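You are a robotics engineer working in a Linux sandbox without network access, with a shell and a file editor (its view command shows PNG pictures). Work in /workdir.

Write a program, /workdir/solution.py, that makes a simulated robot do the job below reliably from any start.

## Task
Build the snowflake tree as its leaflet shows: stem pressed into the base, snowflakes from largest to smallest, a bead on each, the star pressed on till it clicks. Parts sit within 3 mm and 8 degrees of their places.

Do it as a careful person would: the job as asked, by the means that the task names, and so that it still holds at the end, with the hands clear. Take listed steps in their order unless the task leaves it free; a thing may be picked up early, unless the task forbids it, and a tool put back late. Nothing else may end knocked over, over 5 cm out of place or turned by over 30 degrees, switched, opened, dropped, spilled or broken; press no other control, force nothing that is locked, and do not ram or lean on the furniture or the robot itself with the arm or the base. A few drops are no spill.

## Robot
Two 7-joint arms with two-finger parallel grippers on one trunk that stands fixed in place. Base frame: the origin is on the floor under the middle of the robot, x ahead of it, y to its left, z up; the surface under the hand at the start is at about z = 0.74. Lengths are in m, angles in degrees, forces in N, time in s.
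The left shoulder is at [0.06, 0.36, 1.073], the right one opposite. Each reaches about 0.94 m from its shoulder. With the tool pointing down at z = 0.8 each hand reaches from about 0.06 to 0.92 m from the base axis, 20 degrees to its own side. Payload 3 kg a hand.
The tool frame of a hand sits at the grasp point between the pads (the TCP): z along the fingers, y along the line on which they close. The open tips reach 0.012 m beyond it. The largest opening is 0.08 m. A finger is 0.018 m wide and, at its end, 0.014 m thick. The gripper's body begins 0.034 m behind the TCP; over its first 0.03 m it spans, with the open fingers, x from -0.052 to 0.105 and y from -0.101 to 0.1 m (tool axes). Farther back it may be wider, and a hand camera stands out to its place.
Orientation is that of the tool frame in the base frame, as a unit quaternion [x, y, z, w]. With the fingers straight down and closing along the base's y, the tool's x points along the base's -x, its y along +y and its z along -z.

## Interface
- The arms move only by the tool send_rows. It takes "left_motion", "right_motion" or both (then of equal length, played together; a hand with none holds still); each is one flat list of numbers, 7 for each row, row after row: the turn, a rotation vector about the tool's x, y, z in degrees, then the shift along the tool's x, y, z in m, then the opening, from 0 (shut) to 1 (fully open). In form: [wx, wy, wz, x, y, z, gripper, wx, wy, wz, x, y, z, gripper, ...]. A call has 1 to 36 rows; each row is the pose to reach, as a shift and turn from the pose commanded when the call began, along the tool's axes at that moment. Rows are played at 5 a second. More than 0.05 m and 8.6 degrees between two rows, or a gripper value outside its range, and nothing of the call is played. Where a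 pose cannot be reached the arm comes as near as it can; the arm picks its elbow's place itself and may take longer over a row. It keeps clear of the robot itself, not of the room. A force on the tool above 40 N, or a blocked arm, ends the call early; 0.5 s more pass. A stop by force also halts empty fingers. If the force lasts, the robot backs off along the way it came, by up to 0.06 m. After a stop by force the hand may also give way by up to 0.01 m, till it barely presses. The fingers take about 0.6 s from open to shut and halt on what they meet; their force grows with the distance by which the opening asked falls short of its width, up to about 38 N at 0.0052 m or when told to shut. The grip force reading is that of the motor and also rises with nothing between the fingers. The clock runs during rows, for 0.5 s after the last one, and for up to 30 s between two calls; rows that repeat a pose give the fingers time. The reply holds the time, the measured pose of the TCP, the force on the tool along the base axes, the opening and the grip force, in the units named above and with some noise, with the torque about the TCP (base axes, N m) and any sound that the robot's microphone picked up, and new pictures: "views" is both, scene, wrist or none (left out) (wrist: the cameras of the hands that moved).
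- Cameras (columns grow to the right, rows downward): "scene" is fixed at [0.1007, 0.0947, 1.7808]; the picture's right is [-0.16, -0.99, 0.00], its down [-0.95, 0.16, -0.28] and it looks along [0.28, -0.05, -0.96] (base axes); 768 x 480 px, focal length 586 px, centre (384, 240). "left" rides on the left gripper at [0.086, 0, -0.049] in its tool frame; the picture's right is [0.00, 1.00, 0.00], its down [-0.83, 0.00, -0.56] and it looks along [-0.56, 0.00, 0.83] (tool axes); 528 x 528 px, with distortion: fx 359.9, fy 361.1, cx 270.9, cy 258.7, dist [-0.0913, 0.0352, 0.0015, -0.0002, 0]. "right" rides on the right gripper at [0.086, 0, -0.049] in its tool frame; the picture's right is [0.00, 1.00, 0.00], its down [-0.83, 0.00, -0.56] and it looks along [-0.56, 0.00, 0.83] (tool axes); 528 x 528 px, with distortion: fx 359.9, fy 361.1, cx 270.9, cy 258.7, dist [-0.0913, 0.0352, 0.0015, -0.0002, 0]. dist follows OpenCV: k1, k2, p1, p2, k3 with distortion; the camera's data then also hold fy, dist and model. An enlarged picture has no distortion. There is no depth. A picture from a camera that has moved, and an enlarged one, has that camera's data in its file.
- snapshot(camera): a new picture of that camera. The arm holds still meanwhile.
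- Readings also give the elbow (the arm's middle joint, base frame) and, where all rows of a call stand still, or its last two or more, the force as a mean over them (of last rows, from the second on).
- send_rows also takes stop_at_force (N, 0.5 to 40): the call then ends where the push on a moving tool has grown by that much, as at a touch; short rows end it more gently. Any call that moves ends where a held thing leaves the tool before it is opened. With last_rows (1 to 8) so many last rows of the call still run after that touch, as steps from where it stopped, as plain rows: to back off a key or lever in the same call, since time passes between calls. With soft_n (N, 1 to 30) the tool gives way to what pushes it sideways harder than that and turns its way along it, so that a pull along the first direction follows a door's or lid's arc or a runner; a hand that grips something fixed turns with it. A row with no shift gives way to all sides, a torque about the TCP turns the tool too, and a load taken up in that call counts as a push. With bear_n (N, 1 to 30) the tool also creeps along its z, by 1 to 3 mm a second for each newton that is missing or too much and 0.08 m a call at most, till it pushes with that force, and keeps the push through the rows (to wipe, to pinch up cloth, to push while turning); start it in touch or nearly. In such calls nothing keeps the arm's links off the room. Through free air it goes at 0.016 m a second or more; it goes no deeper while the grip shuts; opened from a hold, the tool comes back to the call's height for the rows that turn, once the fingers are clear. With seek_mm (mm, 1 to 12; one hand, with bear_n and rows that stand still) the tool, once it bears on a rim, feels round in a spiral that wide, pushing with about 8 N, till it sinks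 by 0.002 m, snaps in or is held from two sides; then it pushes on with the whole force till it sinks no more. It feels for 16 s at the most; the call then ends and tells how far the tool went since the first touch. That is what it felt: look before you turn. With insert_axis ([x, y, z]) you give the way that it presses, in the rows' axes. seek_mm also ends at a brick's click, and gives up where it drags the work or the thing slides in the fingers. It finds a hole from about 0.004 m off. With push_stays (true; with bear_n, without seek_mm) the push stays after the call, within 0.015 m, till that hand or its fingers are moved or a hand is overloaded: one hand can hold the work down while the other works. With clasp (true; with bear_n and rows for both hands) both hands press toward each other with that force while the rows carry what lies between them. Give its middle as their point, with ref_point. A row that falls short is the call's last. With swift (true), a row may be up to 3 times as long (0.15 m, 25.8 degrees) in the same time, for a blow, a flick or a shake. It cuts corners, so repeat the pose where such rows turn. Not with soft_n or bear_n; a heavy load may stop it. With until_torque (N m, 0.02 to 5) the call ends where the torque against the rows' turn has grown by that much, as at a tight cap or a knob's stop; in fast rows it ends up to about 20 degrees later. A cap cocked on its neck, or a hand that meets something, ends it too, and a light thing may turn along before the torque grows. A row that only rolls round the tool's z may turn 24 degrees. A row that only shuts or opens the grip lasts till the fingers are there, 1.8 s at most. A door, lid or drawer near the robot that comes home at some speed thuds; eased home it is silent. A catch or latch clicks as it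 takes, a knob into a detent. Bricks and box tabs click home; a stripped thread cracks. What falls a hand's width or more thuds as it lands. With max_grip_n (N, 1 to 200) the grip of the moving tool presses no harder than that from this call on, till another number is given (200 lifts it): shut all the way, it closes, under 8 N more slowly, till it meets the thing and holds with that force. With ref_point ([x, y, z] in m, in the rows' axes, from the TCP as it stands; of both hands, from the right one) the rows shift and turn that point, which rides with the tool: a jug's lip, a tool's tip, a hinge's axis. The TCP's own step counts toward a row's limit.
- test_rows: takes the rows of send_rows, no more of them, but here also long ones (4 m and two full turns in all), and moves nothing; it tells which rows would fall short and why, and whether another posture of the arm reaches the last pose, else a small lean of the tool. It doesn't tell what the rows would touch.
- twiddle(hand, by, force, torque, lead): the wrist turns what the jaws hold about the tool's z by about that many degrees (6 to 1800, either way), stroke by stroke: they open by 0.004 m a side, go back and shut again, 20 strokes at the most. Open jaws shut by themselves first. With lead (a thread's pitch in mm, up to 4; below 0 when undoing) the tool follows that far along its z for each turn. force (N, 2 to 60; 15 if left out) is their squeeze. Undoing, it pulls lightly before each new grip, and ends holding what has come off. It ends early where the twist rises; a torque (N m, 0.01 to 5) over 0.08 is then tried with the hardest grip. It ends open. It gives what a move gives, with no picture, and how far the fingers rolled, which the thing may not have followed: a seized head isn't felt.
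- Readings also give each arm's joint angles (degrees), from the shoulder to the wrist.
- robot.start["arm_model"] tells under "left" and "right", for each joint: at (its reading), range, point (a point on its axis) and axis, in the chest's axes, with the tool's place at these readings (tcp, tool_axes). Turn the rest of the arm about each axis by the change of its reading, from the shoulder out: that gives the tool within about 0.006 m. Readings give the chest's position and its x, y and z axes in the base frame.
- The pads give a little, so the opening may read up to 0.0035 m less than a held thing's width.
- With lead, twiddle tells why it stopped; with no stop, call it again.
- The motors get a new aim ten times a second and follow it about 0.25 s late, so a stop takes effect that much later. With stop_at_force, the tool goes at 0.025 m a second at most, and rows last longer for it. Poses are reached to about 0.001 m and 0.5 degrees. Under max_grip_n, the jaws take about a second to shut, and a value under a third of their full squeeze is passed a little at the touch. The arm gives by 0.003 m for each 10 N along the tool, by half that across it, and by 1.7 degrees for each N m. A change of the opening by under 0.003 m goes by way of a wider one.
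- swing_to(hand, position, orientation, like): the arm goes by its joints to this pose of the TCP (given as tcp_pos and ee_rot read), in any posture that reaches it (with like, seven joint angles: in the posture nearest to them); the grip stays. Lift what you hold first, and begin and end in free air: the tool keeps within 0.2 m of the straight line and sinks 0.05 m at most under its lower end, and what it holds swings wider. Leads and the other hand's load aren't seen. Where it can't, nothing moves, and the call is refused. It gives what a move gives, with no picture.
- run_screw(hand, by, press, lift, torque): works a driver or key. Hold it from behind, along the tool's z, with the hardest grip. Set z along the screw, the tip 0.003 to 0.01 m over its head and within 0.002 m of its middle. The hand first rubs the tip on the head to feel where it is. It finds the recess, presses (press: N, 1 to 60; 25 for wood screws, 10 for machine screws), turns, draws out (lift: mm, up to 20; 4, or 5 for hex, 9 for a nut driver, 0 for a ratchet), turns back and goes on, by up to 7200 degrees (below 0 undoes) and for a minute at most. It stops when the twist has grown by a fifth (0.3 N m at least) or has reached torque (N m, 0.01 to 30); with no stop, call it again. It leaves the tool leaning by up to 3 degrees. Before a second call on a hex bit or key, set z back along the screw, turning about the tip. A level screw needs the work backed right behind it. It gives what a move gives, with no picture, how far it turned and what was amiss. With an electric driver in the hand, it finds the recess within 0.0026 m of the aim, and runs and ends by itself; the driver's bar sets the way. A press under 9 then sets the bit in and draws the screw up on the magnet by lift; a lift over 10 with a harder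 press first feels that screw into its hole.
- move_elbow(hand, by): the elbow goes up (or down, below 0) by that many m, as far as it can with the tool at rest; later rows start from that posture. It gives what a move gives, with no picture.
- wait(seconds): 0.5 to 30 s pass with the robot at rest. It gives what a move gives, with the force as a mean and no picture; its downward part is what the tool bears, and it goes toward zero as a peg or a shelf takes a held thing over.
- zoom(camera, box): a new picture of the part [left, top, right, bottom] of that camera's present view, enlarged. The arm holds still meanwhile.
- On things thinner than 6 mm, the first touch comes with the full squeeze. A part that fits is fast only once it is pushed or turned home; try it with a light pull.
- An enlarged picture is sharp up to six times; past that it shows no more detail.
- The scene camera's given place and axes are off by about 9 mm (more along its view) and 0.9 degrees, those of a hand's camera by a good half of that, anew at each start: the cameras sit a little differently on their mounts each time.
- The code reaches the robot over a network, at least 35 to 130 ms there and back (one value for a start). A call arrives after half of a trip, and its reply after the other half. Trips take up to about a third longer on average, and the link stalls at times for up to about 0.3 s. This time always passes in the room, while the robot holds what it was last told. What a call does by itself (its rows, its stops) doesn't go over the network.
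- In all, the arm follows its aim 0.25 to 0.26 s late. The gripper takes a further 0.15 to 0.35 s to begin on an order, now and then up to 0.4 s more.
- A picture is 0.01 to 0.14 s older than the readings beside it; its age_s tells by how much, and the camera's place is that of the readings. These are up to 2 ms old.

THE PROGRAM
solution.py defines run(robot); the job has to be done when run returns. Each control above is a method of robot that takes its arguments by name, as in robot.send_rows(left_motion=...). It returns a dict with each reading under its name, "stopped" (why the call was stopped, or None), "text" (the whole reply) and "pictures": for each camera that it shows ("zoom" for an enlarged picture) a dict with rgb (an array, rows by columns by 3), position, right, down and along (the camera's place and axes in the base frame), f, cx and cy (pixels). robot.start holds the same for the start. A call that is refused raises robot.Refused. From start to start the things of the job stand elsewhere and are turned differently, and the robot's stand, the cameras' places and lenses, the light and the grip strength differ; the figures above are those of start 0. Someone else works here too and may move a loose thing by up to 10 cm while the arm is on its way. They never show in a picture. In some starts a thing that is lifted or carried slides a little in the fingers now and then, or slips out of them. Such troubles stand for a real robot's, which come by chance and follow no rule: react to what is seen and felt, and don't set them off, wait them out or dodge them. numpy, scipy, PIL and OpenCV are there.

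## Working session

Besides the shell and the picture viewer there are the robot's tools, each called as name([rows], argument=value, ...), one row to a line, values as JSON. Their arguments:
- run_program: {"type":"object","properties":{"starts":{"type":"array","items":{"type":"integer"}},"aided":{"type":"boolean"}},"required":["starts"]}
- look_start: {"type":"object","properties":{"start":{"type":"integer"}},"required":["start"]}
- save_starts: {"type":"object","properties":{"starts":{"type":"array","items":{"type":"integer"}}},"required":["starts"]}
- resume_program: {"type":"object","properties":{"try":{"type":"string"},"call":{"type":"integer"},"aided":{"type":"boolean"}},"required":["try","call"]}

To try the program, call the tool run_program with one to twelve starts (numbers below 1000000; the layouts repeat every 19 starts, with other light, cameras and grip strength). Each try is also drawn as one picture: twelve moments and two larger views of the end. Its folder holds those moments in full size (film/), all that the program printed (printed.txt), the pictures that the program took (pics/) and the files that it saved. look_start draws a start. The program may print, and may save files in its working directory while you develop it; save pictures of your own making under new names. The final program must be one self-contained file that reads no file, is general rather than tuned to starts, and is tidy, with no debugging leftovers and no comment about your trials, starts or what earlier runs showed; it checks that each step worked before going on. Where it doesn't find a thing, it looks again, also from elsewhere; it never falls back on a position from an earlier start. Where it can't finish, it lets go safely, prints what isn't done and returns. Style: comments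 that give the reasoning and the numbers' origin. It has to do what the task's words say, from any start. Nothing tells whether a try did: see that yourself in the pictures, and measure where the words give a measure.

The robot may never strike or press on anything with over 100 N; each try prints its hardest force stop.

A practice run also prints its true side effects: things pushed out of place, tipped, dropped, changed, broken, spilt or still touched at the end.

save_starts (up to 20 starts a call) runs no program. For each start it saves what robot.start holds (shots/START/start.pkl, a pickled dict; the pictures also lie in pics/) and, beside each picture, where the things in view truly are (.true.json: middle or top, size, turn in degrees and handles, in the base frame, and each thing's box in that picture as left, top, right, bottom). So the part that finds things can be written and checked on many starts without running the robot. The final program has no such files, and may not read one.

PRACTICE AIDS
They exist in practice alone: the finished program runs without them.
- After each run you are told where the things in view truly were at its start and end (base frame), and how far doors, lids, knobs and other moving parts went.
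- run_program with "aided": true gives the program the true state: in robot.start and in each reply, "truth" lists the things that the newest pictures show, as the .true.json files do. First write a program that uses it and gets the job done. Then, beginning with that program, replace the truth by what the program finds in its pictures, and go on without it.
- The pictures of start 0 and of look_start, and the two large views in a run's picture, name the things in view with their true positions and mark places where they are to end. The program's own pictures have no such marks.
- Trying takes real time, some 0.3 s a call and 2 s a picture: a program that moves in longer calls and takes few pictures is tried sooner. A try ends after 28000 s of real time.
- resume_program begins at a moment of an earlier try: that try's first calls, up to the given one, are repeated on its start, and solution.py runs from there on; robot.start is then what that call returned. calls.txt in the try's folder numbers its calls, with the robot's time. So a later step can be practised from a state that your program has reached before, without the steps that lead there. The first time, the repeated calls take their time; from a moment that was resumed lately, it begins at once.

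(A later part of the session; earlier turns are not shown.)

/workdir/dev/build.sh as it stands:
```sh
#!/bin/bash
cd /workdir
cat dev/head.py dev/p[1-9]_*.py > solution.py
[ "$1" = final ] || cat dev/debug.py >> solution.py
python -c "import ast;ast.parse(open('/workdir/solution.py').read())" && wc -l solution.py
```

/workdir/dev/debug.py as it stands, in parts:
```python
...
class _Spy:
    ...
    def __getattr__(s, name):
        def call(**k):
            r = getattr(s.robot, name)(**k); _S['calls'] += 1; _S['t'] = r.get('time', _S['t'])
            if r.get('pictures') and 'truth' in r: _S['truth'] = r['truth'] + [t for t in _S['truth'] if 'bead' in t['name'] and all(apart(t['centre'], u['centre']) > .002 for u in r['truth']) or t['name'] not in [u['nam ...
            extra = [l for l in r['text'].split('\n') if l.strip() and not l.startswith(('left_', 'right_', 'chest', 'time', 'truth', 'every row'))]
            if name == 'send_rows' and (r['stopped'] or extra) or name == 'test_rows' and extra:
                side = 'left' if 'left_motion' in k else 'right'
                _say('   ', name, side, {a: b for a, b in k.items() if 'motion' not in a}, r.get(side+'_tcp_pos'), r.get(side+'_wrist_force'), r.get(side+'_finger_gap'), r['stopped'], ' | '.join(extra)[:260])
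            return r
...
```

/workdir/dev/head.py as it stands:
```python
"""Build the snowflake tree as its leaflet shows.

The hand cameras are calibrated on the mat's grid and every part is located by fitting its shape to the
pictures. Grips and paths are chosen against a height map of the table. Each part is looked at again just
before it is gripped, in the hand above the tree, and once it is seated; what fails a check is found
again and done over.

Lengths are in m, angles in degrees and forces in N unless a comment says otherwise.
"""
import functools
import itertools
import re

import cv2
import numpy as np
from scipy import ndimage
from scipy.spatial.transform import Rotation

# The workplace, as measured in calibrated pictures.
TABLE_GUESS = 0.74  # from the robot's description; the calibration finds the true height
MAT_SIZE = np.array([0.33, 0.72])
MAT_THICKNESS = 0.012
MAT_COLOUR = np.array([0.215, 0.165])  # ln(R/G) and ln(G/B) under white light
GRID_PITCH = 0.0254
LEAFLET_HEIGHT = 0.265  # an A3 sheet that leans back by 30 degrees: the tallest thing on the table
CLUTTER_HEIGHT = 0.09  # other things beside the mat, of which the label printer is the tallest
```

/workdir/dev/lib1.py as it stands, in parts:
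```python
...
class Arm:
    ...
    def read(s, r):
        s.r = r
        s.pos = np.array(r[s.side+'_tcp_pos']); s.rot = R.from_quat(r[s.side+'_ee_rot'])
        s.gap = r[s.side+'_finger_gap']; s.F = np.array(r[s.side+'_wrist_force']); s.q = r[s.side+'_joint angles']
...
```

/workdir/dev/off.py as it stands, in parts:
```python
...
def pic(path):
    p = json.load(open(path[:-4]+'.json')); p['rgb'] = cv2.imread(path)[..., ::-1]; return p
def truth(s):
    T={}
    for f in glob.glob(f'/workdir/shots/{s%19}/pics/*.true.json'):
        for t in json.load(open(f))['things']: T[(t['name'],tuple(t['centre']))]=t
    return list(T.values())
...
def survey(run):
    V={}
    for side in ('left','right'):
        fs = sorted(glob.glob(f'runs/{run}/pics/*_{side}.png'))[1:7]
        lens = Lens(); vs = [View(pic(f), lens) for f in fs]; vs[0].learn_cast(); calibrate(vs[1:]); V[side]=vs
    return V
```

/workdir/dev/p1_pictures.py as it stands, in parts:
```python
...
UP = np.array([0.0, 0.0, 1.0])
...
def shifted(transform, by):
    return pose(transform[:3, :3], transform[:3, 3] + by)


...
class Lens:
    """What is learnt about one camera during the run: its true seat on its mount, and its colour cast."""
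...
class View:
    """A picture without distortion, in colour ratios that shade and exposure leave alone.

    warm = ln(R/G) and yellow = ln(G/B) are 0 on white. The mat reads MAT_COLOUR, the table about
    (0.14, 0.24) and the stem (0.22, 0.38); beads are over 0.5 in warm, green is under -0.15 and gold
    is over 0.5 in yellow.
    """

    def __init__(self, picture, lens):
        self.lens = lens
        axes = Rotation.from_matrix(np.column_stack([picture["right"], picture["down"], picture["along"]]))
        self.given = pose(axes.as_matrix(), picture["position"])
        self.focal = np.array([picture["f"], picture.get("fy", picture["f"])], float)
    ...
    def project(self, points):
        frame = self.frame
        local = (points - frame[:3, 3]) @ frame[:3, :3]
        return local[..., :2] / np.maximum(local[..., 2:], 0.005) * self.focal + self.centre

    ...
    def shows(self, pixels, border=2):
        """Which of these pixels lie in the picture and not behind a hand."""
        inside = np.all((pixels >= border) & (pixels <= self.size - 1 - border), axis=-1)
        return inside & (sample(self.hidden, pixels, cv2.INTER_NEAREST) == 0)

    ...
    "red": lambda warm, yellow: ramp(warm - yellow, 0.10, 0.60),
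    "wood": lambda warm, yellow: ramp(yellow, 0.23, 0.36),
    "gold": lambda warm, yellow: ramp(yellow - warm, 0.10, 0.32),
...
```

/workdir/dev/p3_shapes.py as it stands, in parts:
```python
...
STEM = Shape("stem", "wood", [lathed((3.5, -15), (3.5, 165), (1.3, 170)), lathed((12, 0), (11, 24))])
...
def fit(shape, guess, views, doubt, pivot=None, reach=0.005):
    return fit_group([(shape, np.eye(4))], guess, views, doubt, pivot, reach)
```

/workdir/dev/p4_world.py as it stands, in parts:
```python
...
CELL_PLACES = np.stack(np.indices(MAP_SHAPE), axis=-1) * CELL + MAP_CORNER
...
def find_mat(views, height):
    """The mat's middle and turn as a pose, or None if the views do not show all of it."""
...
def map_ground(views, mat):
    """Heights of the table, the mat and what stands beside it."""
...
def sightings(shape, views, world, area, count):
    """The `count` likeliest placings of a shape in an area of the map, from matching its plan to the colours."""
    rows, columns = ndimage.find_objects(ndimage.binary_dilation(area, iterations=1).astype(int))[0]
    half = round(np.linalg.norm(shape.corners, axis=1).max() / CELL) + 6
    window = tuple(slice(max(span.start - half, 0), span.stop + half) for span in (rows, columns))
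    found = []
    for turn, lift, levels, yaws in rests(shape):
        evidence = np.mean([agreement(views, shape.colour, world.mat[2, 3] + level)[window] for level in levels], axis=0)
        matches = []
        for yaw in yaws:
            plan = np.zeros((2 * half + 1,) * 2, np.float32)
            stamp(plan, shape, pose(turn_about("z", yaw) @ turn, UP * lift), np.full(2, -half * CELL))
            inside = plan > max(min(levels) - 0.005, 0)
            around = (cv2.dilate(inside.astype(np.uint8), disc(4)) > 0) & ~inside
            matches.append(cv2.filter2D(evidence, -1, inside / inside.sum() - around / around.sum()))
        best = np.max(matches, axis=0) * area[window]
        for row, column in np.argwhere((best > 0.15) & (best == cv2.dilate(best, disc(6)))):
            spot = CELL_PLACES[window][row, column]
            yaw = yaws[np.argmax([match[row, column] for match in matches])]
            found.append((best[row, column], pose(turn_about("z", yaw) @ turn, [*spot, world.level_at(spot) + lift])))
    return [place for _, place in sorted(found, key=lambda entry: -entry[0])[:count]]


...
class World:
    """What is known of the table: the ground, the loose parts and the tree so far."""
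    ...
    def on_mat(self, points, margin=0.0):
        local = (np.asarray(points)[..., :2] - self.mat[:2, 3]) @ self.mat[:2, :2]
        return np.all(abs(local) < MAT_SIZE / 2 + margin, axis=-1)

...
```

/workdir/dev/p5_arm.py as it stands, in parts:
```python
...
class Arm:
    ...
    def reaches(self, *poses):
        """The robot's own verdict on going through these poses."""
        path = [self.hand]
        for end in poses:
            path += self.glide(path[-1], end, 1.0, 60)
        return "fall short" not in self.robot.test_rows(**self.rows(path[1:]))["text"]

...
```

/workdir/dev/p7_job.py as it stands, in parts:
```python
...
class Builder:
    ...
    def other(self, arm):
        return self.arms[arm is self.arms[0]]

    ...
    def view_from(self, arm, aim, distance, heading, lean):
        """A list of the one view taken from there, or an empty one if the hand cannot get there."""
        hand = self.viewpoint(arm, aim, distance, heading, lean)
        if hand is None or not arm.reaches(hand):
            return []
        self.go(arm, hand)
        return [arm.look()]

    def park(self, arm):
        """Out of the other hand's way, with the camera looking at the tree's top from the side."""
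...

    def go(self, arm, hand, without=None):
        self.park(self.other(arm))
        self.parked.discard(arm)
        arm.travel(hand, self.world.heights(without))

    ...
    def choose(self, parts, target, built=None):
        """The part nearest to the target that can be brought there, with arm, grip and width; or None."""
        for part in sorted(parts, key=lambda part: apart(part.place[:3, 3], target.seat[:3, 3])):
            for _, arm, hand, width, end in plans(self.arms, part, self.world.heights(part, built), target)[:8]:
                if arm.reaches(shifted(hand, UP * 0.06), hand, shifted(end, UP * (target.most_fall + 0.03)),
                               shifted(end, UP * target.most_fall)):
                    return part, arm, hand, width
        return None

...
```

```bash
cd /workdir && cut -c1-250 runs/011_start0/log.txt
```

```text
[2 5s]     send_rows right {} [0.426, -0.4222, 1.1127] [-0.6, 0.3, -0.2] 0.0801 None right joints allow a turn about the tool's z of: [230.0, -170.0]
[3 6s]     send_rows right {} [0.4273, -0.4213, 1.1115] [-0.5, 0.0, -0.3] 0.0801 None right joints allow a turn about the tool's z of: [230.0, -170.0]
[4 9s]     send_rows left {} [0.48, 0.1495, 1.1743] [0.1, -0.1, -0.5] 0.0799 None left joints allow a turn about the tool's z of: [230.0, -100.0]
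[7 14s]     send_rows left {} [0.425, 0.4206, 1.1135] [1.4, 0.3, 0.8] 0.0799 None left joints allow a turn about the tool's z of: [170.0, -230.0]
[8 15s]     send_rows left {} [0.4257, 0.4205, 1.1118] [0.0, 0.2, -0.5] 0.0799 None left joints allow a turn about the tool's z of: [170.0, -230.0]
[9 20s]     send_rows right {} [0.4784, -0.151, 1.1752] [-0.4, -0.4, 0.5] 0.0801 None right joints allow a turn about the tool's z of: [100.0, -230.0]
[10 22s]     send_rows right {} [0.4799, -0.1502, 1.174] [-0.1, 0.2, 0.6] 0.0801 None right joints allow a turn about the tool's z of: [100.0, -230.0]
[13 25s]     send_rows right {} [0.4421, -0.1122, 1.0676] [-1.1, 0.2, 0.2] 0.0801 None right joints allow a turn about the tool's z of: [80.0, -240.0]
[16 29s]     send_rows right {} [0.3923, -0.0649, 1.052] [-0.3, 0.7, -0.1] 0.0801 None right joints allow a turn about the tool's z of: [60.0, -320.0]
[19 34s]     send_rows right {} [0.3067, -0.2146, 1.052] [-0.2, 0.1, 0.1] 0.0801 None right joints allow a turn about the tool's z of: [160.0, -270.0]
[22 37s]     send_rows right {} [0.3854, -0.2323, 1.0543] [-0.4, 0.4, -0.2] 0.0801 None right joints allow a turn about the tool's z of: [220.0, -210.0]
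[25 42s]     send_rows right {} [0.4297, -0.1361, 1.0442] [-0.3, -0.6, 0.4] 0.0801 None right joints allow a turn about the tool's z of: [170.0, -150.0]
[28 45s]     send_rows right {} [0.4289, -0.0604, 1.0331] [0.7, 0.5, -0.1] 0.0801 None right joints allow a turn about the tool's z of: [200.0, -130.0]
[29 45s] calib 6 [0.7512 0.1516 0.9667] [-1.814   4.3555 -1.5912] [0.0575 0.1025]
[31 52s]     send_rows right {} [0.4278, -0.3309, 1.0937] [0.2, 0.0, 0.6] 0.0801 None right joints allow a turn about the tool's z of: [230.0, -170.0]
[32 54s]     send_rows right {} [0.4269, -0.422, 1.1111] [-0.4, 0.4, -0.1] 0.0801 None right joints allow a turn about the tool's z of: [230.0, -170.0]
[33 59s]     send_rows left {} [0.4385, 0.2079, 1.0757] [0.5, -0.2, -0.8] 0.0799 None left joints allow a turn about the tool's z of: [230.0, -150.0]
[34 61s]     send_rows left {} [0.4442, 0.1621, 1.0678] [0.4, -0.8, 0.6] 0.0799 None left joints allow a turn about the tool's z of: [240.0, -80.0]
[37 66s]     send_rows left {} [0.3817, 0.0767, 1.0532] [-0.7, 0.6, 0.3] 0.0799 None left joints allow a turn about the tool's z of: [320.0, -60.0]
[40 70s]     send_rows left {} [0.3264, 0.2709, 1.0509] [-0.6, -0.5, 0.2] 0.0799 None left joints allow a turn about the tool's z of: [250.0, -180.0]
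[43 74s]     send_rows left {} [0.3841, 0.2821, 1.0525] [-0.4, 0.6, -0.2] 0.0799 None left joints allow a turn about the tool's z of: [200.0, -230.0]
[46 78s]     send_rows left {} [0.4308, 0.1872, 1.0452] [1.3, -0.7, 0.0] 0.0799 None left joints allow a turn about the tool's z of: [150.0, -180.0]
[49 82s]     send_rows left {} [0.4284, 0.1117, 1.0324] [0.4, 0.8, -0.3] 0.0799 None left joints allow a turn about the tool's z of: [130.0, -280.0]
[50 82s] calib 6 [0.7516 0.0575 0.9622] [0.6131 1.1996 0.8854] [0.0575 0.0675]
[50 82s]   found base [0.4898 0.0206 0.7734] tilt 0 
[50 82s]   found stem [ 0.4502 -0.1293  0.7674] tilt 0 ERR [ 0.2  0.7 -0.1] yaw 0.0 truetilt 0
[50 82s]   found star [ 0.3347 -0.1749  0.7874] tilt 0 ERR [-0.3  0.1 -0.6] yaw 0.1 truetilt 0
[50 82s]   found bead [ 0.2933 -0.0879  0.7589] tilt 0 ERR [ 0.3  0.1 -0.1] yaw 0.0 truetilt 0
[50 82s]   found bead [0.2951 0.0192 0.7589] tilt 0 ERR [ 0.1  0.2 -0.1] yaw -0.0 truetilt 0
[50 82s]   found bead [0.3368 0.0143 0.7589] tilt 0 ERR [-0.2  0.3 -0.1] yaw 0.0 truetilt 0
[50 82s]   found bead [ 0.4089 -0.0726  0.7589] tilt 0 ERR [-0.1  0.4 -0.1] yaw 0.0 truetilt 0
[50 82s]   found bead [ 0.371  -0.1237  0.7589] tilt 0 ERR [-0.   0.3 -0.1] yaw 0.0 truetilt 0
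[50 82s]   found bead [0.3579 0.1135 0.7589] tilt 0 ERR [-0.1  0.5 -0.1] yaw 0.0 truetilt 0
[50 82s]   found bead [0.299  0.0974 0.7589] tilt 0 ERR [-0.   0.4 -0.1] yaw -0.0 truetilt 0
[50 82s]   found flake [0.5351 0.301  0.7654] tilt 0 ERR [ 0.1  1.  -0.6] yaw 0.0 truetilt 0
[50 82s]   found flake [ 0.5402 -0.2542  0.7654] tilt 0 ERR [ 0.2  0.8 -0.6] yaw 0.1 truetilt 0
[50 82s]   found flake [0.3899 0.2907 0.7654] tilt 0 ERR [-0.1  0.7 -0.6] yaw 0.0 truetilt 0
[50 82s]   found flake [ 0.4002 -0.2496  0.7654] tilt 0 ERR [ 0.2  0.4 -0.6] yaw 0.1 truetilt 0
[50 82s]   found flake [0.55   0.1659 0.7654] tilt 0 ERR [ 0.   0.9 -0.6] yaw 0.1 truetilt 0
[50 82s]   found flake [ 0.555  -0.1242  0.7654] tilt 0 ERR [ 0.   0.8 -0.6] yaw 0.1 truetilt 0
[50 82s]   found flake [0.44   0.1707 0.7654] tilt 0 ERR [ 0.   0.7 -0.6] yaw 0.1 truetilt 0
[50 82s] search ['stem']
[51 82s]   choose bead left [ 0.293 -0.088  0.765] head 0 tilt 0 cpu 0.9
[52 82s]   choose bead left [0.296 0.019 0.767] head 135 tilt 17 cpu 1.7
[53 82s]   choose bead left [0.338 0.014 0.767] head 180 tilt 17 cpu 1.6
[54 82s]   choose bead left [ 0.409 -0.073  0.765] head 0 tilt 0 cpu 1.1
[55 82s]   choose bead left [ 0.371 -0.124  0.765] head -165 tilt 0 cpu 0.8
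[56 82s]     test_rows right {} None None None None right hand would fall short: row 3, 4, 5, 6 (row 3: the arm would meet the other arm; short by 0.161 m and 31.0 degrees; no clear posture reaches the last pose from here; it does with the tool turne
[57 82s]     test_rows right {} None None None None right hand would fall short: row 3, 4, 5, 6 (row 3: the arm would meet the other arm; short by 0.167 m and 37.0 degrees; no clear posture reaches the last pose from here; it does with the tool turne
[58 82s]     test_rows right {} None None None None right hand would fall short: row 3, 4, 5, 6, 7 (row 3: the arm would meet the other arm; short by 0.022 m and 5.0 degrees; no clear posture reaches the last pose from here; it does with the tool tur
[59 82s]     test_rows right {} None None None None right hand would fall short: row 2, 3, 4, 5, 6, 7, 8 (row 2: the arm would meet the other arm; short by 0.15 m and 19.0 degrees; no clear posture reaches the last pose from here; it does with the to
[60 82s]     test_rows right {} None None None None right hand would fall short: row 2, 3, 4, 5, 6, 7 (row 2: the arm would meet the other arm; short by 0.148 m and 16.0 degrees; no clear posture reaches the last pose from here; it does with the tool
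[61 82s]     test_rows right {} None None None None right hand would fall short: row 2, 3, 4, 5, 6, 7 (row 2: the arm would meet the other arm; short by 0.144 m and 13.0 degrees; no clear posture reaches the last pose from here; it does with the tool
[62 82s]     test_rows right {} None None None None right hand would fall short: row 2, 3, 4, 5, 6 (row 2: the arm would meet the other arm; short by 0.14 m and 11.0 degrees; no clear posture reaches the last pose from here; it does with the tool tur
[63 82s]     test_rows right {} None None None None right hand would fall short: row 2, 3, 4, 5, 6 (row 2: the arm would meet the other arm; short by 0.142 m and 13.0 degrees; no clear posture reaches the last pose from here; it does with the tool tu
[63 82s]   choose NONE cpu 1.0
[63 82s] set_aside ['stem']
[64 82s]     test_rows right {} None None None None right hand would fall short: row 3, 4, 5, 6 (row 3: the arm would meet the other arm; short by 0.161 m and 31.0 degrees; no clear posture reaches the last pose from here; it does with the tool turne
[65 82s]     test_rows right {} None None None None right hand would fall short: row 3, 4, 5, 6 (row 3: the arm would meet the other arm; short by 0.167 m and 37.0 degrees; no clear posture reaches the last pose from here; it does with the tool turne
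[66 82s]     test_rows right {} None None None None right hand would fall short: row 3, 4, 5, 6, 7 (row 3: the arm would meet the other arm; short by 0.022 m and 5.0 degrees; no clear posture reaches the last pose from here; it does with the tool tur
[67 82s]     test_rows right {} None None None None right hand would fall short: row 2, 3, 4, 5, 6, 7, 8 (row 2: the arm would meet the other arm; short by 0.15 m and 19.0 degrees; no clear posture reaches the last pose from here; it does with the to
[68 82s]     test_rows right {} None None None None right hand would fall short: row 2, 3, 4, 5, 6, 7 (row 2: the arm would meet the other arm; short by 0.148 m and 16.0 degrees; no clear posture reaches the last pose from here; it does with the tool
[69 82s]     test_rows right {} None None None None right hand would fall short: row 2, 3, 4, 5, 6, 7 (row 2: the arm would meet the other arm; short by 0.144 m and 13.0 degrees; no clear posture reaches the last pose from here; it does with the tool
[70 82s]     test_rows right {} None None None None right hand would fall short: row 2, 3, 4, 5, 6, 7 (row 2: the arm would meet the other arm; short by 0.143 m and 11.0 degrees; no clear posture reaches the last pose from here; it does with the tool
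[71 82s]     test_rows right {} None None None None right hand would fall short: row 1, 2, 3, 4, 5, 6 (row 1: the arm would meet the other arm; short by 0.142 m and 9.0 degrees; no clear posture reaches the last pose from here; it does with the tool 
[71 82s]   choose NONE cpu 1.3
[72 82s]     test_rows right {} None None None None right hand would fall short: row 3, 4, 5, 6 (row 3: the arm would meet the other arm; short by 0.143 m and 28.0 degrees; no clear posture reaches the last pose from here; it does with the tool turne
[73 82s]     test_rows right {} None None None None right hand would fall short: row 3, 4, 5, 6 (row 3: the arm would meet the other arm; short by 0.152 m and 34.0 degrees; no clear posture reaches the last pose from here; it does with the tool turne
[74 82s]     test_rows right {} None None None None right hand would fall short: row 3, 4, 5, 6, 7 (row 3: the arm would meet the other arm; short by 0.012 m and 3.0 degrees; no clear posture reaches the last pose from here; it does with the tool tur
[75 82s]     test_rows right {} None None None None right hand would fall short: row 2, 4, 5, 6, 7, 8 (row 2: the arm would meet the other arm; short by 0.056 m and 8.0 degrees; no clear posture reaches the last pose from here; it does with the tool 
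[76 82s]     test_rows right {} None None None None right hand would fall short: row 2, 3, 4, 5, 6, 7 (row 2: the arm would meet the other arm; short by 0.067 m and 8.0 degrees; no clear posture reaches the last pose from here; it does with the tool 
[77 82s]     test_rows right {} None None None None right hand would fall short: row 2, 3, 4, 5, 6, 7 (row 2: the arm would meet the other arm; short by 0.063 m and 6.0 degrees; no clear posture reaches the last pose from here; it does with the tool 
[78 82s]     test_rows right {} None None None None right hand would fall short: row 2, 3, 4, 5, 6, 7 (row 2: the arm would meet the other arm; short by 0.063 m and 5.0 degrees; no clear posture reaches the last pose from here; it does with the tool 
[79 82s]     test_rows right {} None None None None right hand would fall short: row 1, 2, 3, 4, 5, 6 (row 1: the arm would meet the other arm; short by 0.07 m and 5.0 degrees; no clear posture reaches the last pose from here; it does with the tool t
[79 82s]   choose NONE cpu 1.0
[79 82s] set_aside ['stem']
[80 82s]     test_rows right {} None None None None right hand would fall short: row 3, 4, 5, 6 (row 3: the arm would meet the other arm; short by 0.13 m and 25.0 degrees; no clear posture reaches the last pose from here; it does with the tool turned
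[81 82s]     test_rows right {} None None None None right hand would fall short: row 3, 4, 5, 6 (row 3: the arm would meet the other arm; short by 0.145 m and 31.0 degrees; no clear posture reaches the last pose from here; it does with the tool turne
[82 82s]     test_rows right {} None None None None right hand would fall short: row 3, 4, 5, 6 (row 3: the arm would meet the other arm; short by 0.143 m and 28.0 degrees; another posture of the arm reaches the last pose)
[83 82s]     test_rows right {} None None None None right hand would fall short: row 3, 4, 5, 6 (row 3: the arm would meet the other arm; short by 0.152 m and 34.0 degrees; another posture of the arm reaches the last pose)
[84 82s]     test_rows right {} None None None None right hand would fall short: row 3, 4, 5, 6, 7 (row 3: the arm would meet the other arm; short by 0.012 m and 3.0 degrees; another posture of the arm reaches the last pose)
[85 82s]     test_rows right {} None None None None right hand would fall short: row 2, 7 (row 2: the arm would meet the other arm; short by 0.056 m and 8.0 degrees; another posture of the arm reaches the last pose)
[86 82s]     test_rows right {} None None None None right hand would fall short: row 2, 3, 5, 6 (row 2: the arm would meet the other arm; short by 0.067 m and 8.0 degrees; another posture of the arm reaches the last pose)
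[87 82s]     test_rows right {} None None None None right hand would fall short: row 2, 3, 6 (row 2: the arm would meet the other arm; short by 0.063 m and 6.0 degrees; another posture of the arm reaches the last pose)
[87 82s]   choose NONE cpu 1.8
[88 82s]     test_rows right {} None None None None right hand would fall short: row 6 (row 6: the arm would meet the other arm; short by 0.018 m and 0.0 degrees; no clear posture reaches the last pose from here; it does with the tool turned by [15.0
[89 82s]     test_rows right {} None None None None right hand would fall short: row 9 (row 9: the arm would meet the other arm; short by 0.029 m and 0.0 degrees; no clear posture reaches the last pose from here; it does with the tool turned by [15.0
[90 82s]     test_rows right {} None None None None right hand would fall short: row 9 (row 9: the arm would meet the other arm; short by 0.029 m and 0.0 degrees; no clear posture reaches the last pose from here; it does with the tool turned by [15.0
[91 82s]     test_rows right {} None None None None right hand would fall short: row 7, 8 (row 7: the arm would meet the other arm; short by 0.006 m and 7.0 degrees; no clear posture reaches the last pose from here; it does with the tool turned by [1
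[92 82s]     test_rows right {} None None None None right hand would fall short: row 7 (row 7: the arm would meet the other arm; short by 0.029 m and 0.0 degrees; no clear posture reaches the last pose from here; it does with the tool turned by [15.0
[93 82s]     test_rows right {} None None None None right hand would fall short: row 6, 7 (row 6: the arm would meet the other arm; short by 0.004 m and 4.0 degrees; no clear posture reaches the last pose from here; it does with the tool turned by [1
[94 82s]     test_rows right {} None None None None right hand would fall short: row 7 (row 7: the arm would meet the other arm; short by 0.019 m and 0.0 degrees; no clear posture reaches the last pose from here; it does with the tool turned by [15.0
[95 82s]     test_rows right {} None None None None right hand would fall short: row 6 (row 6: the arm would meet the other arm; short by 0.016 m and 0.0 degrees; no clear posture reaches the last pose from here; it does with the tool turned by [15.0
[95 82s]   choose NONE cpu 0.4
[96 133s]     send_rows left {} [0.4139, 0.3595, 1.0953] [-0.2, -0.5, -0.6] 0.0799 None left joints allow a turn about the tool's z of: [160.0, -240.0]
[97 135s]     send_rows left {} [0.4071, 0.4141, 1.1034] [0.7, -0.5, -0.9] 0.0799 None left joints allow a turn about the tool's z of: [160.0, -240.0]
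[97 135s] end cpu 61
```

```bash
cd /workdir && python - <<'E'
p='dev/p7_job.py'
s=open(p).read()
s=s.replace('''        if hand is None or not arm.reaches(hand):
''','''        if hand is None or not self.reaches(arm, hand):
''')
s=s.replace('''                if arm.reaches(shifted(hand, UP * 0.06), hand, shifted(end, UP * (target.most_fall + 0.03)),
                               shifted(end, UP * target.most_fall)):''','''                if self.reaches(arm, shifted(hand, UP * 0.06), hand, shifted(end, UP * (target.most_fall + 0.03)),
                                shifted(end, UP * target.most_fall)):''')
s=s.replace('''    def go(self, arm, hand, without=None):''','''    def reaches(self, arm, *poses):
        self.park(self.other(arm))
        return arm.reaches(*poses)

    def go(self, arm, hand, without=None):''')
open(p,'w').write(s)
p='dev/debug.py'
s=open(p).read()
s=s.replace("'truth', 'every row'))]","'truth', 'every row', 'left joints allow', 'right joints allow'))]").replace("[:260])","[:170])")
open(p,'w').write(s)
E
dev/build.sh
```

```text
1529 solution.py
```

run_program(starts=[0], aided=true)

```text
start 0: the program ran to its end; ended at 264 s after 107 calls; force stops 0; side effects: tree stem is still touched; picture: runs/012_start0/film.png
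truly, at the start (base frame, m): huge green snowflake middle [0.535, 0.3, 0.766], turned -90.0 degrees; red wooden bead middle [0.337, 0.014, 0.759], turned -91.0 degrees; large white snowflake middle [0.54, -0.255, 0.766], turned -67.0 degrees; red wooden bead middle [0.293, -0.088, 0.759], turned 1.0 degrees; large green snowflake middle [0.39, 0.29, 0.766], turned -44.0 degrees; red wooden bead middle [0.409, -0.073, 0.759], turned 118.0 degrees; medium white snowflake middle [0.4, -0.25, 0.766], turned -21.0 degrees; red wooden bead middle [0.371, -0.124, 0.759], turned -174.0 degrees; medium green snowflake middle [0.55, 0.165, 0.766], turned 2.0 degrees; red wooden bead middle [0.358, 0.113, 0.759], turned -2.0 degrees; small white snowflake middle [0.555, -0.125, 0.766], turned 25.0 degrees; red wooden bead middle [0.295, 0.019, 0.759], turned 50.0 degrees; small green snowflake middle [0.44, 0.17, 0.766], turned 48.0 degrees; red wooden bead middle [0.299, 0.097, 0.759], turned 59.0 degrees; tree stem middle [0.45, -0.13, 0.845], turned -90.0 degrees; gold star topper middle [0.335, -0.175, 0.783], turned -90.0 degrees
truly, at the end (base frame, m): huge green snowflake middle [0.535, 0.3, 0.766], turned -90.0 degrees; red wooden bead middle [0.337, 0.014, 0.759], turned -91.0 degrees; large white snowflake middle [0.54, -0.255, 0.766], turned -67.0 degrees; red wooden bead middle [0.293, -0.088, 0.759], turned 1.0 degrees; large green snowflake middle [0.39, 0.29, 0.766], turned -44.0 degrees; red wooden bead middle [0.409, -0.073, 0.759], turned 118.0 degrees; medium white snowflake middle [0.4, -0.25, 0.766], turned -21.0 degrees; red wooden bead middle [0.371, -0.124, 0.759], turned -174.0 degrees; medium green snowflake middle [0.55, 0.165, 0.766], turned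 2.0 degrees; red wooden bead middle [0.358, 0.113, 0.759], turned -2.0 degrees; small white snowflake middle [0.555, -0.125, 0.766], turned 25.0 degrees; red wooden bead middle [0.295, 0.019, 0.759], turned 50.0 degrees; small green snowflake middle [0.44, 0.17, 0.766], turned 48.0 degrees; red wooden bead middle [0.299, 0.097, 0.759], turned 59.0 degrees; tree stem middle [0.416, -0.371, 1.052], turned -179.0 degrees; gold star topper middle [0.335, -0.175, 0.783], turned -90.0 degrees
stem: it does not click home
Stopped, because a mishap. Not done: stem, flake 1, bead 1, flake 2, bead 2, flake 3, bead 3, flake 4, bead 4, flake 5, bead 5, flake 6, bead 6, flake 7, bead 7, star.
```

```bash
cd /workdir && tail -n +20 runs/012_start0/log.txt | cut -c1-250; ls runs/012_start0
```

```text
[50 83s] search ['stem']
[51 83s]   choose bead left [ 0.293 -0.088  0.765] head 0 tilt 0 cpu 1.6
[52 83s]   choose bead left [0.338 0.014 0.767] head 180 tilt 17 cpu 2.0
[53 83s]   choose bead left [ 0.409 -0.073  0.765] head 0 tilt 0 cpu 1.8
[54 83s]   choose bead left [0.296 0.018 0.767] head 135 tilt 17 cpu 1.7
[55 83s]   choose bead left [ 0.371 -0.124  0.765] head -165 tilt 0 cpu 1.0
[58 128s]   choose bead right [0.299 0.097 0.765] head 0 tilt 0 cpu 1.7
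[59 128s]   choose bead right [0.358 0.113 0.765] head 0 tilt 0 cpu 1.0
[60 128s]   choose stem right [ 0.45  -0.13   0.919] head 0 tilt 0 cpu 0.5
[60 128s] pick ['stem']
[64 139s]   fit001 inspect stem q 0.80 d [-0.4  0.1 -0.1] 2.4 deg tilt 0.1 ERR [-0.2  0.6 -0.3] yaw 0.0 truetilt 0
[69 146s]   fit002 inspect stem q 0.82 d [-0.6  0.1 -0.3] 3.2 deg tilt 0.4 ERR [-0.3  0.7 -0.5] yaw 0.0 truetilt 0
[71 149s] press_home ['stem']
[73 152s]   fit003 inspect_load stem q 0.72 d [-9.1  0.9  0.4] 3.5 deg tilt 3.2 ERR [-5.9  1.  -1.1] yaw 0.0 truetilt 0
[73 152s]   fit004 inspect_tree base q 0.93 d [0.1 0.5 0.2] 0.0 deg tilt 0.0 
[75 154s]   fit005 inspect_load stem q 0.77 d [ 0.2 -0.2  0.1] 0.1 deg tilt 0.0 ERR [-5.6  0.4 -1. ] yaw 0.0 truetilt 4
[75 154s]   bring [0.491 0.02  0.925] head 1 tilt 3 fall 0.000 cpu 0.7
[76 156s]     send_rows right {'stop_at_force': 4} [0.4901, 0.0202, 0.9405] [0.8, 0.1, 0.4] 0.0061 stopped in row 8 (right hand): the force on the tool changed by as much as was asked; the commanded pose now lies on the row's line, as far along as th
[77 173s]     send_rows right {'bear_n': 8, 'seek_mm': 3, 'insert_axis': [-0.06001903936303219, 0.0014594842955285526, 0.9981961655003138]} [0.4912, 0.0176, 0.9396] [0.0, 0.9, 6.8] 0.0061 None the right tool went since the first touch: [0.0006, -0.00
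[80 177s]   fit006 inspect_load stem q 0.75 d [-1.5  0.6  0.1] 0.6 deg tilt 0.9 ERR [-5.3  0.4 -0.8] yaw -0.0 truetilt 3
[80 177s]   fit007 inspect_tree base q 0.95 d [ 0.2 -0.1  0.2] 0.0 deg tilt 0.0 
[83 180s]   fit008 inspect_load stem q 0.77 d [ 0.2 -0.5  0.1] 0.2 deg tilt 0.1 ERR [-5.7  0.5 -1.1] yaw 0.0 truetilt 4
[83 180s]   bring [0.491 0.02  0.925] head 1 tilt 4 fall 0.000 cpu 0.7
[84 182s]     send_rows right {'stop_at_force': 4} [0.491, 0.0204, 0.9398] [-0.4, -0.3, 0.6] 0.0061 stopped in row 7 (right hand): the force on the tool changed by as much as was asked; the commanded pose now lies on the row's line, as far along as t
[85 199s]     send_rows right {'bear_n': 8, 'seek_mm': 3, 'insert_axis': [-0.0739707523051446, -0.0003702239855112343, 0.9972603425072168]} [0.4908, 0.0176, 0.9388] [0.4, 2.0, 7.3] 0.0061 None the right tool went since the first touch: [0.0002, -0.00
[88 203s]   fit009 inspect_load stem q 0.77 d [-0.7  0.3  0.1] 0.3 deg tilt 0.4 ERR [-5.1  0.6 -1.5] yaw 0.0 truetilt 4
[88 203s]   fit010 inspect_tree base q 0.97 d [ 0.1 -0.2  0.2] 0.0 deg tilt 0.0 
[92 207s]   fit011 inspect_load stem q 0.78 d [ 0.2 -0.3  0.1] 0.2 deg tilt 0.3 ERR [-5.3  0.7 -1.8] yaw 0.0 truetilt 4
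[92 207s]   bring [0.491 0.02  0.925] head 1 tilt 4 fall 0.000 cpu 0.8
[93 210s]     send_rows right {'stop_at_force': 4} [0.4902, 0.0196, 0.9391] [-0.5, 0.4, 0.7] 0.0061 stopped in row 9 (right hand): the force on the tool changed by as much as was asked; the commanded pose now lies on the row's line, as far along as t
[94 227s]     send_rows right {'bear_n': 8, 'seek_mm': 3, 'insert_axis': [-0.07797020169329932, 0.0013745676964586377, 0.9969547423085734]} [0.4902, 0.0175, 0.9382] [0.2, 0.2, 6.1] 0.0061 None the right tool went since the first touch: [-0.0003, -0.0
[97 231s]   fit012 inspect_load stem q 0.76 d [-1.6  0.4  0.1] 0.6 deg tilt 0.7 ERR [-5.8  0.3 -2.2] yaw 0.0 truetilt 3
[97 231s]   fit013 inspect_tree base q 0.96 d [-0.2  0.2  0.2] 0.0 deg tilt 0.0 
[102 235s]   fit014 inspect_load stem q 0.78 d [ 0.  -0.7  0.1] 0.2 deg tilt 0.4 ERR [-5.7  0.3 -1.9] yaw -0.0 truetilt 4
[102 235s]   bring [0.491 0.02  0.925] head 1 tilt 5 fall 0.000 cpu 0.6
[103 238s]     send_rows right {'stop_at_force': 4} [0.4907, 0.0207, 0.9385] [-0.5, 0.4, 0.8] 0.0061 stopped in row 8 (right hand): the force on the tool changed by as much as was asked; the commanded pose now lies on the row's line, as far along as 
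[104 255s]     send_rows right {'bear_n': 8, 'seek_mm': 3, 'insert_axis': [-0.08391804237911149, -0.004332931580289762, 0.9964632395965131]} [0.4907, 0.0187, 0.9374] [1.3, 0.8, 7.0] 0.0061 None the right tool went since the first touch: [-0.0001, -0.
[105 257s] MISHAP in press_home it does not click home
[107 264s] end cpu 92
calls.txt
f001.jpg
f002.jpg
f003.jpg
f004.jpg
f005.jpg
f006.jpg
f007.jpg
f008.jpg
f009.jpg
f010.jpg
f011.jpg
f012.jpg
f013.jpg
f014.jpg
film
film.png
heights.png
log.txt
pics
printed.txt
solution.py
```

```bash
cd /workdir && cat dev/mont.py; python dev/mont.py /tmp/a.png 3 480 0 runs/012_start0/f00[1-6].jpg
```

```text
import sys, cv2, numpy as np
# usage: mont.py out cols size rot180(0/1) files...
out, cols, size, rt = sys.argv[1], int(sys.argv[2]), int(sys.argv[3]), int(sys.argv[4])
ims=[]
for f in sys.argv[5:]:
    im=cv2.imread(f)
    if rt: im=cv2.rotate(im,cv2.ROTATE_180)
    h,w=im.shape[:2]; s=size/max(h,w)
    im=cv2.resize(im,(round(w*s),round(h*s)),interpolation=cv2.INTER_AREA if s<1 else cv2.INTER_CUBIC)
    c=np.zeros((size,size,3),np.uint8); c[:im.shape[0],:im.shape[1]]=im
    cv2.putText(c,f.split('/')[-1][:-4],(3,14),0,0.5,(0,255,255),1)
    ims.append(c)
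while len(ims)%cols: ims.append(np.zeros_like(ims[0]))
cv2.imwrite(out,np.vstack([np.hstack(ims[i:i+cols]) for i in range(0,len(ims),cols)]))
```

View /tmp/a.png

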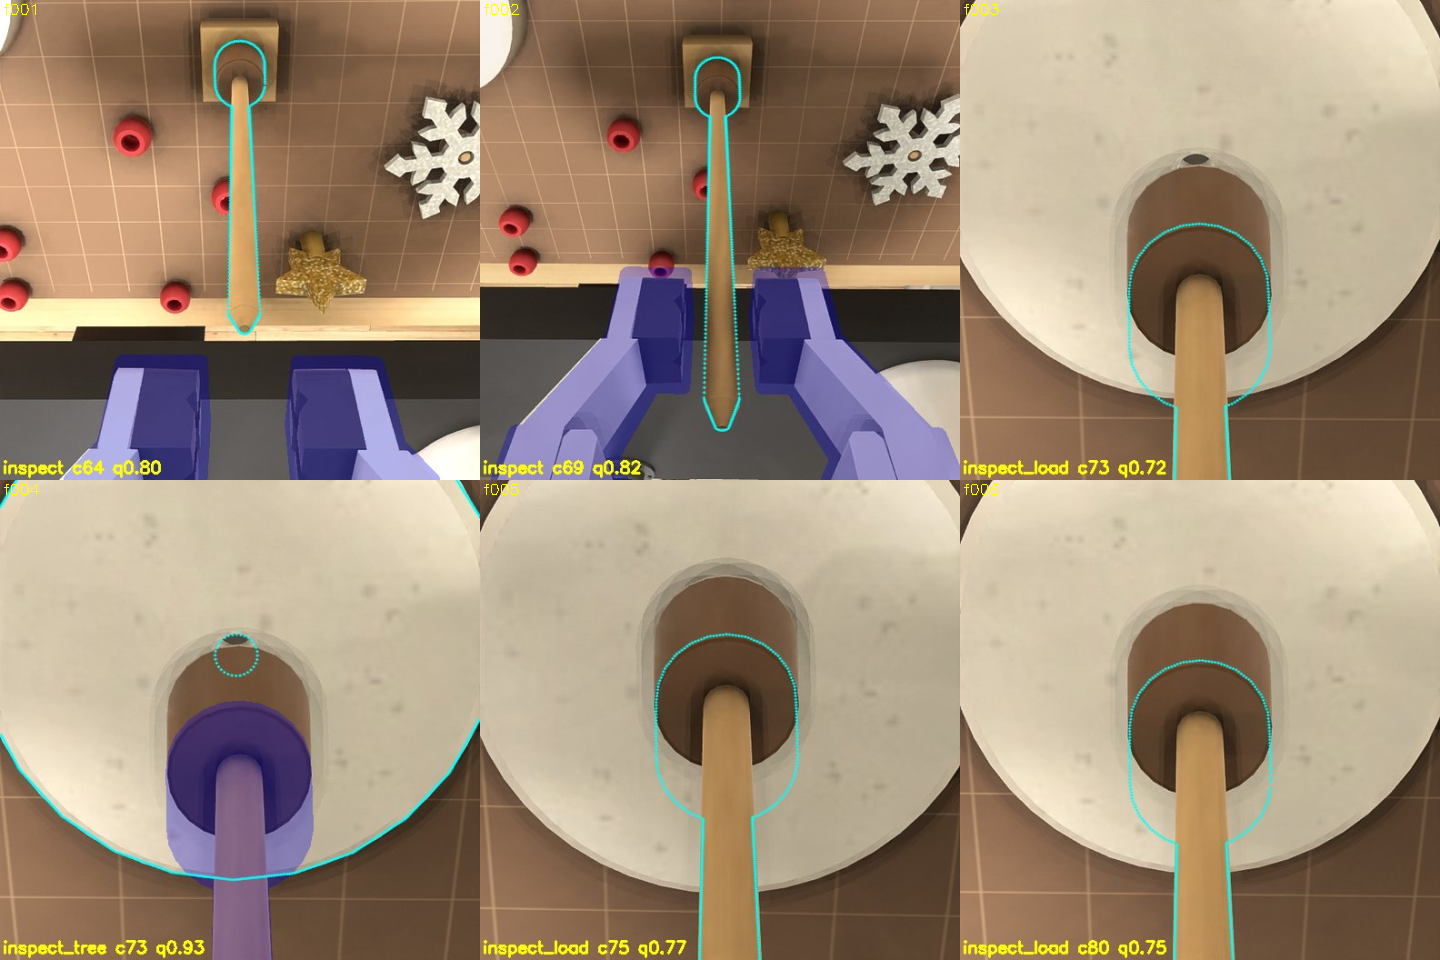

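```bash
cd /workdir && ls runs/012_start0/pics | tail -30 | head -14; cat > /tmp/c.py <<'E'
exec(open('/workdir/dev/off.py').read())
fs=sorted(glob.glob('runs/012_start0/pics/*_zoom*.png')); print(fs[:3])
L=Lens(); L.cast=np.array([.0575,.1025]); v=View(pic(fs[0]),L)
for n,(x,y) in dict(side=(260,215),top=(220,320),top2=(260,275),rod=(262,360),rod2=(262,480),mat=(100,480),base=(100,250),shadow=(178,300),shadow2=(260,165)).items():
    print(n,(v.ratios[y-3:y+4,x-3:x+4].mean((0,1))-L.cast).round(2),v.light[y,x].round(2))
E
python /tmp/c.py
```

```text
047_left.json
047_left.png
050_left.json
050_left.png
054_left.json
054_left.png
057_left.json
057_left.png
061_left.json
061_left.png
079_zoom.json
079_zoom.png
085_zoom.json
085_zoom.png
['runs/012_start0/pics/079_zoom.png', 'runs/012_start0/pics/085_zoom.png', 'runs/012_start0/pics/089_zoom.png']
side [0.21 0.36] 5.12
top [0.22 0.16] 4.71
top2 [0.2  0.35] 5.16
rod [0.16 0.29] 4.99
rod2 [-0.02 -0.08] 4.6
mat [-0.03 -0.09] 4.76
base [0.18 0.15] 5.16
shadow [0.19 0.15] 4.96
shadow2 [0.21 0.34] 5.19
```

```bash
cd /workdir && ls runs/012_start0/pics/*.png | tail -12; python dev/mont.py /tmp/a.png 3 400 0 $(ls runs/012_start0/pics/*zoom.png | head -3)
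```

```text
runs/012_start0/pics/057_left.png
runs/012_start0/pics/061_left.png
runs/012_start0/pics/079_zoom.png
runs/012_start0/pics/085_zoom.png
runs/012_start0/pics/089_zoom.png
runs/012_start0/pics/092_zoom.png
runs/012_start0/pics/098_zoom.png
runs/012_start0/pics/101_zoom.png
runs/012_start0/pics/107_zoom.png
runs/012_start0/pics/111_zoom.png
runs/012_start0/pics/117_zoom.png
runs/012_start0/pics/122_zoom.png
```

View /tmp/a.png

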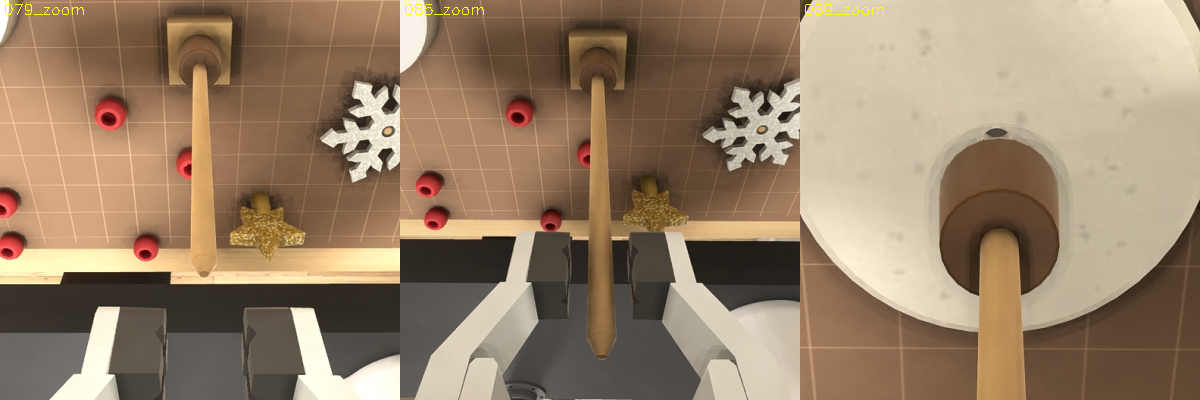

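```bash
cd /workdir && sed -i 's/pic(fs\[0\])/pic(fs[2])/' /tmp/c.py && python /tmp/c.py; cat dev/t7.py
```

```text
['runs/012_start0/pics/079_zoom.png', 'runs/012_start0/pics/085_zoom.png', 'runs/012_start0/pics/089_zoom.png']
side [0.26 0.26] 4.48
top [0.25 0.27] 4.13
top2 [0.26 0.24] 4.3
rod [0.2  0.37] 4.96
rod2 [0.2  0.36] 4.99
mat [0.22 0.17] 4.72
base [0.01 0.03] 5.28
shadow [0.   0.04] 5.22
shadow2 [0.01 0.04] 5.21
exec(open('/workdir/dev/off.py').read())
run='010_start7'; V={}
for side in ('left','right'):
    fs = sorted(glob.glob(f'runs/{run}/pics/*_{side}.png'))[1:7]
    lens = Lens(); vs = [View(pic(f), lens) for f in fs]; vs[0].learn_cast(); calibrate(vs[1:]); V[side]=vs[1:]
ims=[]
for t in truth(7)+[dict(name='base',centre=[.69,-.03,.774],yaw=0,tilt=0)]:
    n=t['name']; c=np.array(t['centre']); vs=V['left' if c[1]>0 else 'right']
    if 'flake' in n: sh=FLAKES[round((.114-t['size'][0])/.01)]
    elif 'bead' in n: sh=BEAD
    elif 'stem' in n: sh=STEM; c[2]=.768
    elif 'star' in n: sh=STAR; c[2]=.788
    else: sh=BASE
    g=pose(turn_about('z',t['yaw']+4),c+[.002,-.002,.002]); t0=time.time()
    p,q=fit(sh,g,vs,[20,20,20,5,5,5])
    print(n[:18].ljust(18),((p[:3,3]-c)*1e3).round(1),'yaw %.1f tilt %.1f(%d) q %.2f t %.2f'%(wrapped(bearing(p[:3,0])-t['yaw']),angle_between(p[:3,2],UP),t['tilt'],q,time.time()-t0))
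    v=min(vs,key=lambda v:np.linalg.norm(v.project(c)-[264,200])); ims.append(picture_of(v,[(sh,p)],250))
montage(ims,6)
```

```bash
cd /workdir && sed -i 's/"wood": lambda warm, yellow: ramp(yellow, 0.23, 0.36)/"wood": lambda warm, yellow: ramp(yellow, 0.04, 0.36)/; s/(0.14, 0.24) and the stem (0.22, 0.38); beads/(0.14, 0.24), the stem (0.21, 0.37) and its collar (0.26, 0.26); beads/' dev/p1_pictures.py && cat dev/t10.py && python dev/t10.py 2>&1 | grep -i -E "stem|miss|unf"; dev/build.sh; grep -n "send_rows\|zoom" runs/012_start0/calls.txt | sed -n 25,40p | cut -c1-120
```

```text
exec(open('/workdir/dev/off.py').read())
for run,s in (('010_start7',7),('010_start9',9)):
    V=survey(run); vs=V['left']+V['right']; W=World(); t0=time.time()
    print(find_mat([vs[0],vs[6]],.752)[:3,3]); W.mat=find_mat(vs,.752); print(W.mat[:3,3],bearing(W.mat[:3,0]))
    W.ground=map_ground(vs,W.mat); print('ground',time.time()-t0); T=truth(s)
    area=W.on_mat(CELL_PLACES,.1)&(W.ground<.78)
    for sh,n in [(BASE,1),(STEM,1),(STAR,1),(BEAD,7)]+[(f,1) for f in FLAKES]:
        t0=time.time(); ps=find_all(sh,vs,W,area,n)
        for p in ps:
            t=min(T,key=lambda t:apart(t['centre'],p[:3,3])); W.loose.append(Part('',sh,p))
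            if s==7 or sh in(BEAD,): print(sh.kind,t['name'][:14],((p[:3,3]-t['centre'])*1e3).round(1),'tilt %.0f/%d yaw %.1f'%(angle_between(p[:3,2],UP),t['tilt'],wrapped(bearing(p[:3,0])-t['yaw'],sh.step or 1e-9)),'t %.1f'%(time.time()-t0))
        if len(ps)<n: print('MISSING',sh.kind)
    H=W.heights(); cv2.imwrite(f'/tmp/h{s}.png',cv2.applyColorMap((np.sqrt(np.clip((H-.735)/.3,0,1))*255).astype(np.uint8),cv2.COLORMAP_TURBO)[::-1,::-1][:450])
montage([cv2.imread('/tmp/h7.png'),cv2.imread('/tmp/h9.png')],2)
stem tree stem [  0.4   0.4 -77. ] tilt 0/0 yaw -0.0 t 6.9
MISSING stem
1529 solution.py
61:61 135.3 s send_rows
62:62 137.6 s send_rows
63:63 139.2 s send_rows
64:64 139.3 s zoom
65:65 140.4 s send_rows
66:66 141.4 s send_rows
67:67 142.5 s send_rows
68:68 145.7 s send_rows
69:69 145.8 s zoom
70:70 147.2 s send_rows
71:71 149.2 s send_rows
72:72 152.3 s send_rows
73:73 152.4 s zoom
74:74 153.7 s send_rows
75:75 153.8 s zoom
76:76 156.4 s send_rows
```

```bash
cd /workdir && sed -i 's/"wood": lambda warm, yellow: ramp(yellow, 0.04, 0.36)/"wood": lambda warm, yellow: 0.4 * ramp(yellow, 0.05, 0.17) + 0.6 * ramp(yellow, 0.23, 0.36)/' dev/p1_pictures.py && sed -i 's/(best > 0.15)/(best > 0.08)/' dev/p4_world.py && cat > dev/t12.py <<'E'
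exec(open('/workdir/dev/off.py').read())
for run,s in (('010_start7',7),('010_start9',9),('010_start6',6)):
    V=survey(run); vs=V['left']+V['right']; W=World(); W.mat=find_mat(vs,.752); W.ground=map_ground(vs,W.mat)
    area=W.on_mat(CELL_PLACES,.1)&(W.ground<.78); t=[t for t in truth(s) if 'stem' in t['name']][0]
    for seed in sightings(STEM,vs,W,area,6):
        p,q=fit(STEM,seed,[v for v in vs if v.shows(v.project(seed[:3,3]))],[20,20,20,5,5,6]); print(s,(seed[:3,3]-t['centre']).round(3),seed[2,2].round(1),'q %.2f'%q,(p[:3,3]-t['centre']).round(4))
E
python dev/t12.py
```

```text
7 [ 0.    -0.    -0.077] 1.0 q 0.67 [ 0.0003  0.0002 -0.0786]
7 [-0.124 -0.038 -0.081] -0.1 q 0.06 [-0.1237 -0.0371 -0.0806]
7 [ 0.012  0.012 -0.081] -0.1 q 0.08 [ 0.0095  0.012  -0.0799]
7 [ 0.204 -0.114 -0.089] 1.0 q 0.24 [ 0.1994 -0.1143 -0.0881]
7 [ 0.07  -0.308 -0.093] -0.1 q 0.10 [ 0.0675 -0.3079 -0.0953]
7 [ 0.234 -0.126 -0.093] -0.1 q 0.15 [ 0.2324 -0.1251 -0.0949]
9 [ 0.     0.    -0.077] 1.0 q 0.51 [ 0.0019  0.0004 -0.0792]
9 [ 0.076 -0.306 -0.093] -0.1 q 0.17 [ 0.0777 -0.3049 -0.0945]
9 [ 0.224  0.376 -0.089] 1.0 q 0.15 [ 0.2214  0.3738 -0.0901]
9 [-0.124 -0.038 -0.081] -0.1 q 0.05 [-0.1232 -0.0374 -0.0818]
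9 [ 0.008  0.018 -0.081] -0.1 q 0.09 [ 0.009   0.0177 -0.0791]
9 [ 0.262  0.378 -0.089] 1.0 q 0.10 [ 0.2622  0.3806 -0.0879]Traceback (most recent call last):
  File "/workdir/dev/t12.py", line 3, in <module>
    V=survey(run); vs=V['left']+V['right']; W=World(); W.mat=find_mat(vs,.752); W.ground=map_ground(vs,W.mat)
  File "<string>", line 40, in survey
  File "<string>", line 41, in calibrate
IndexError: list index out of range
```

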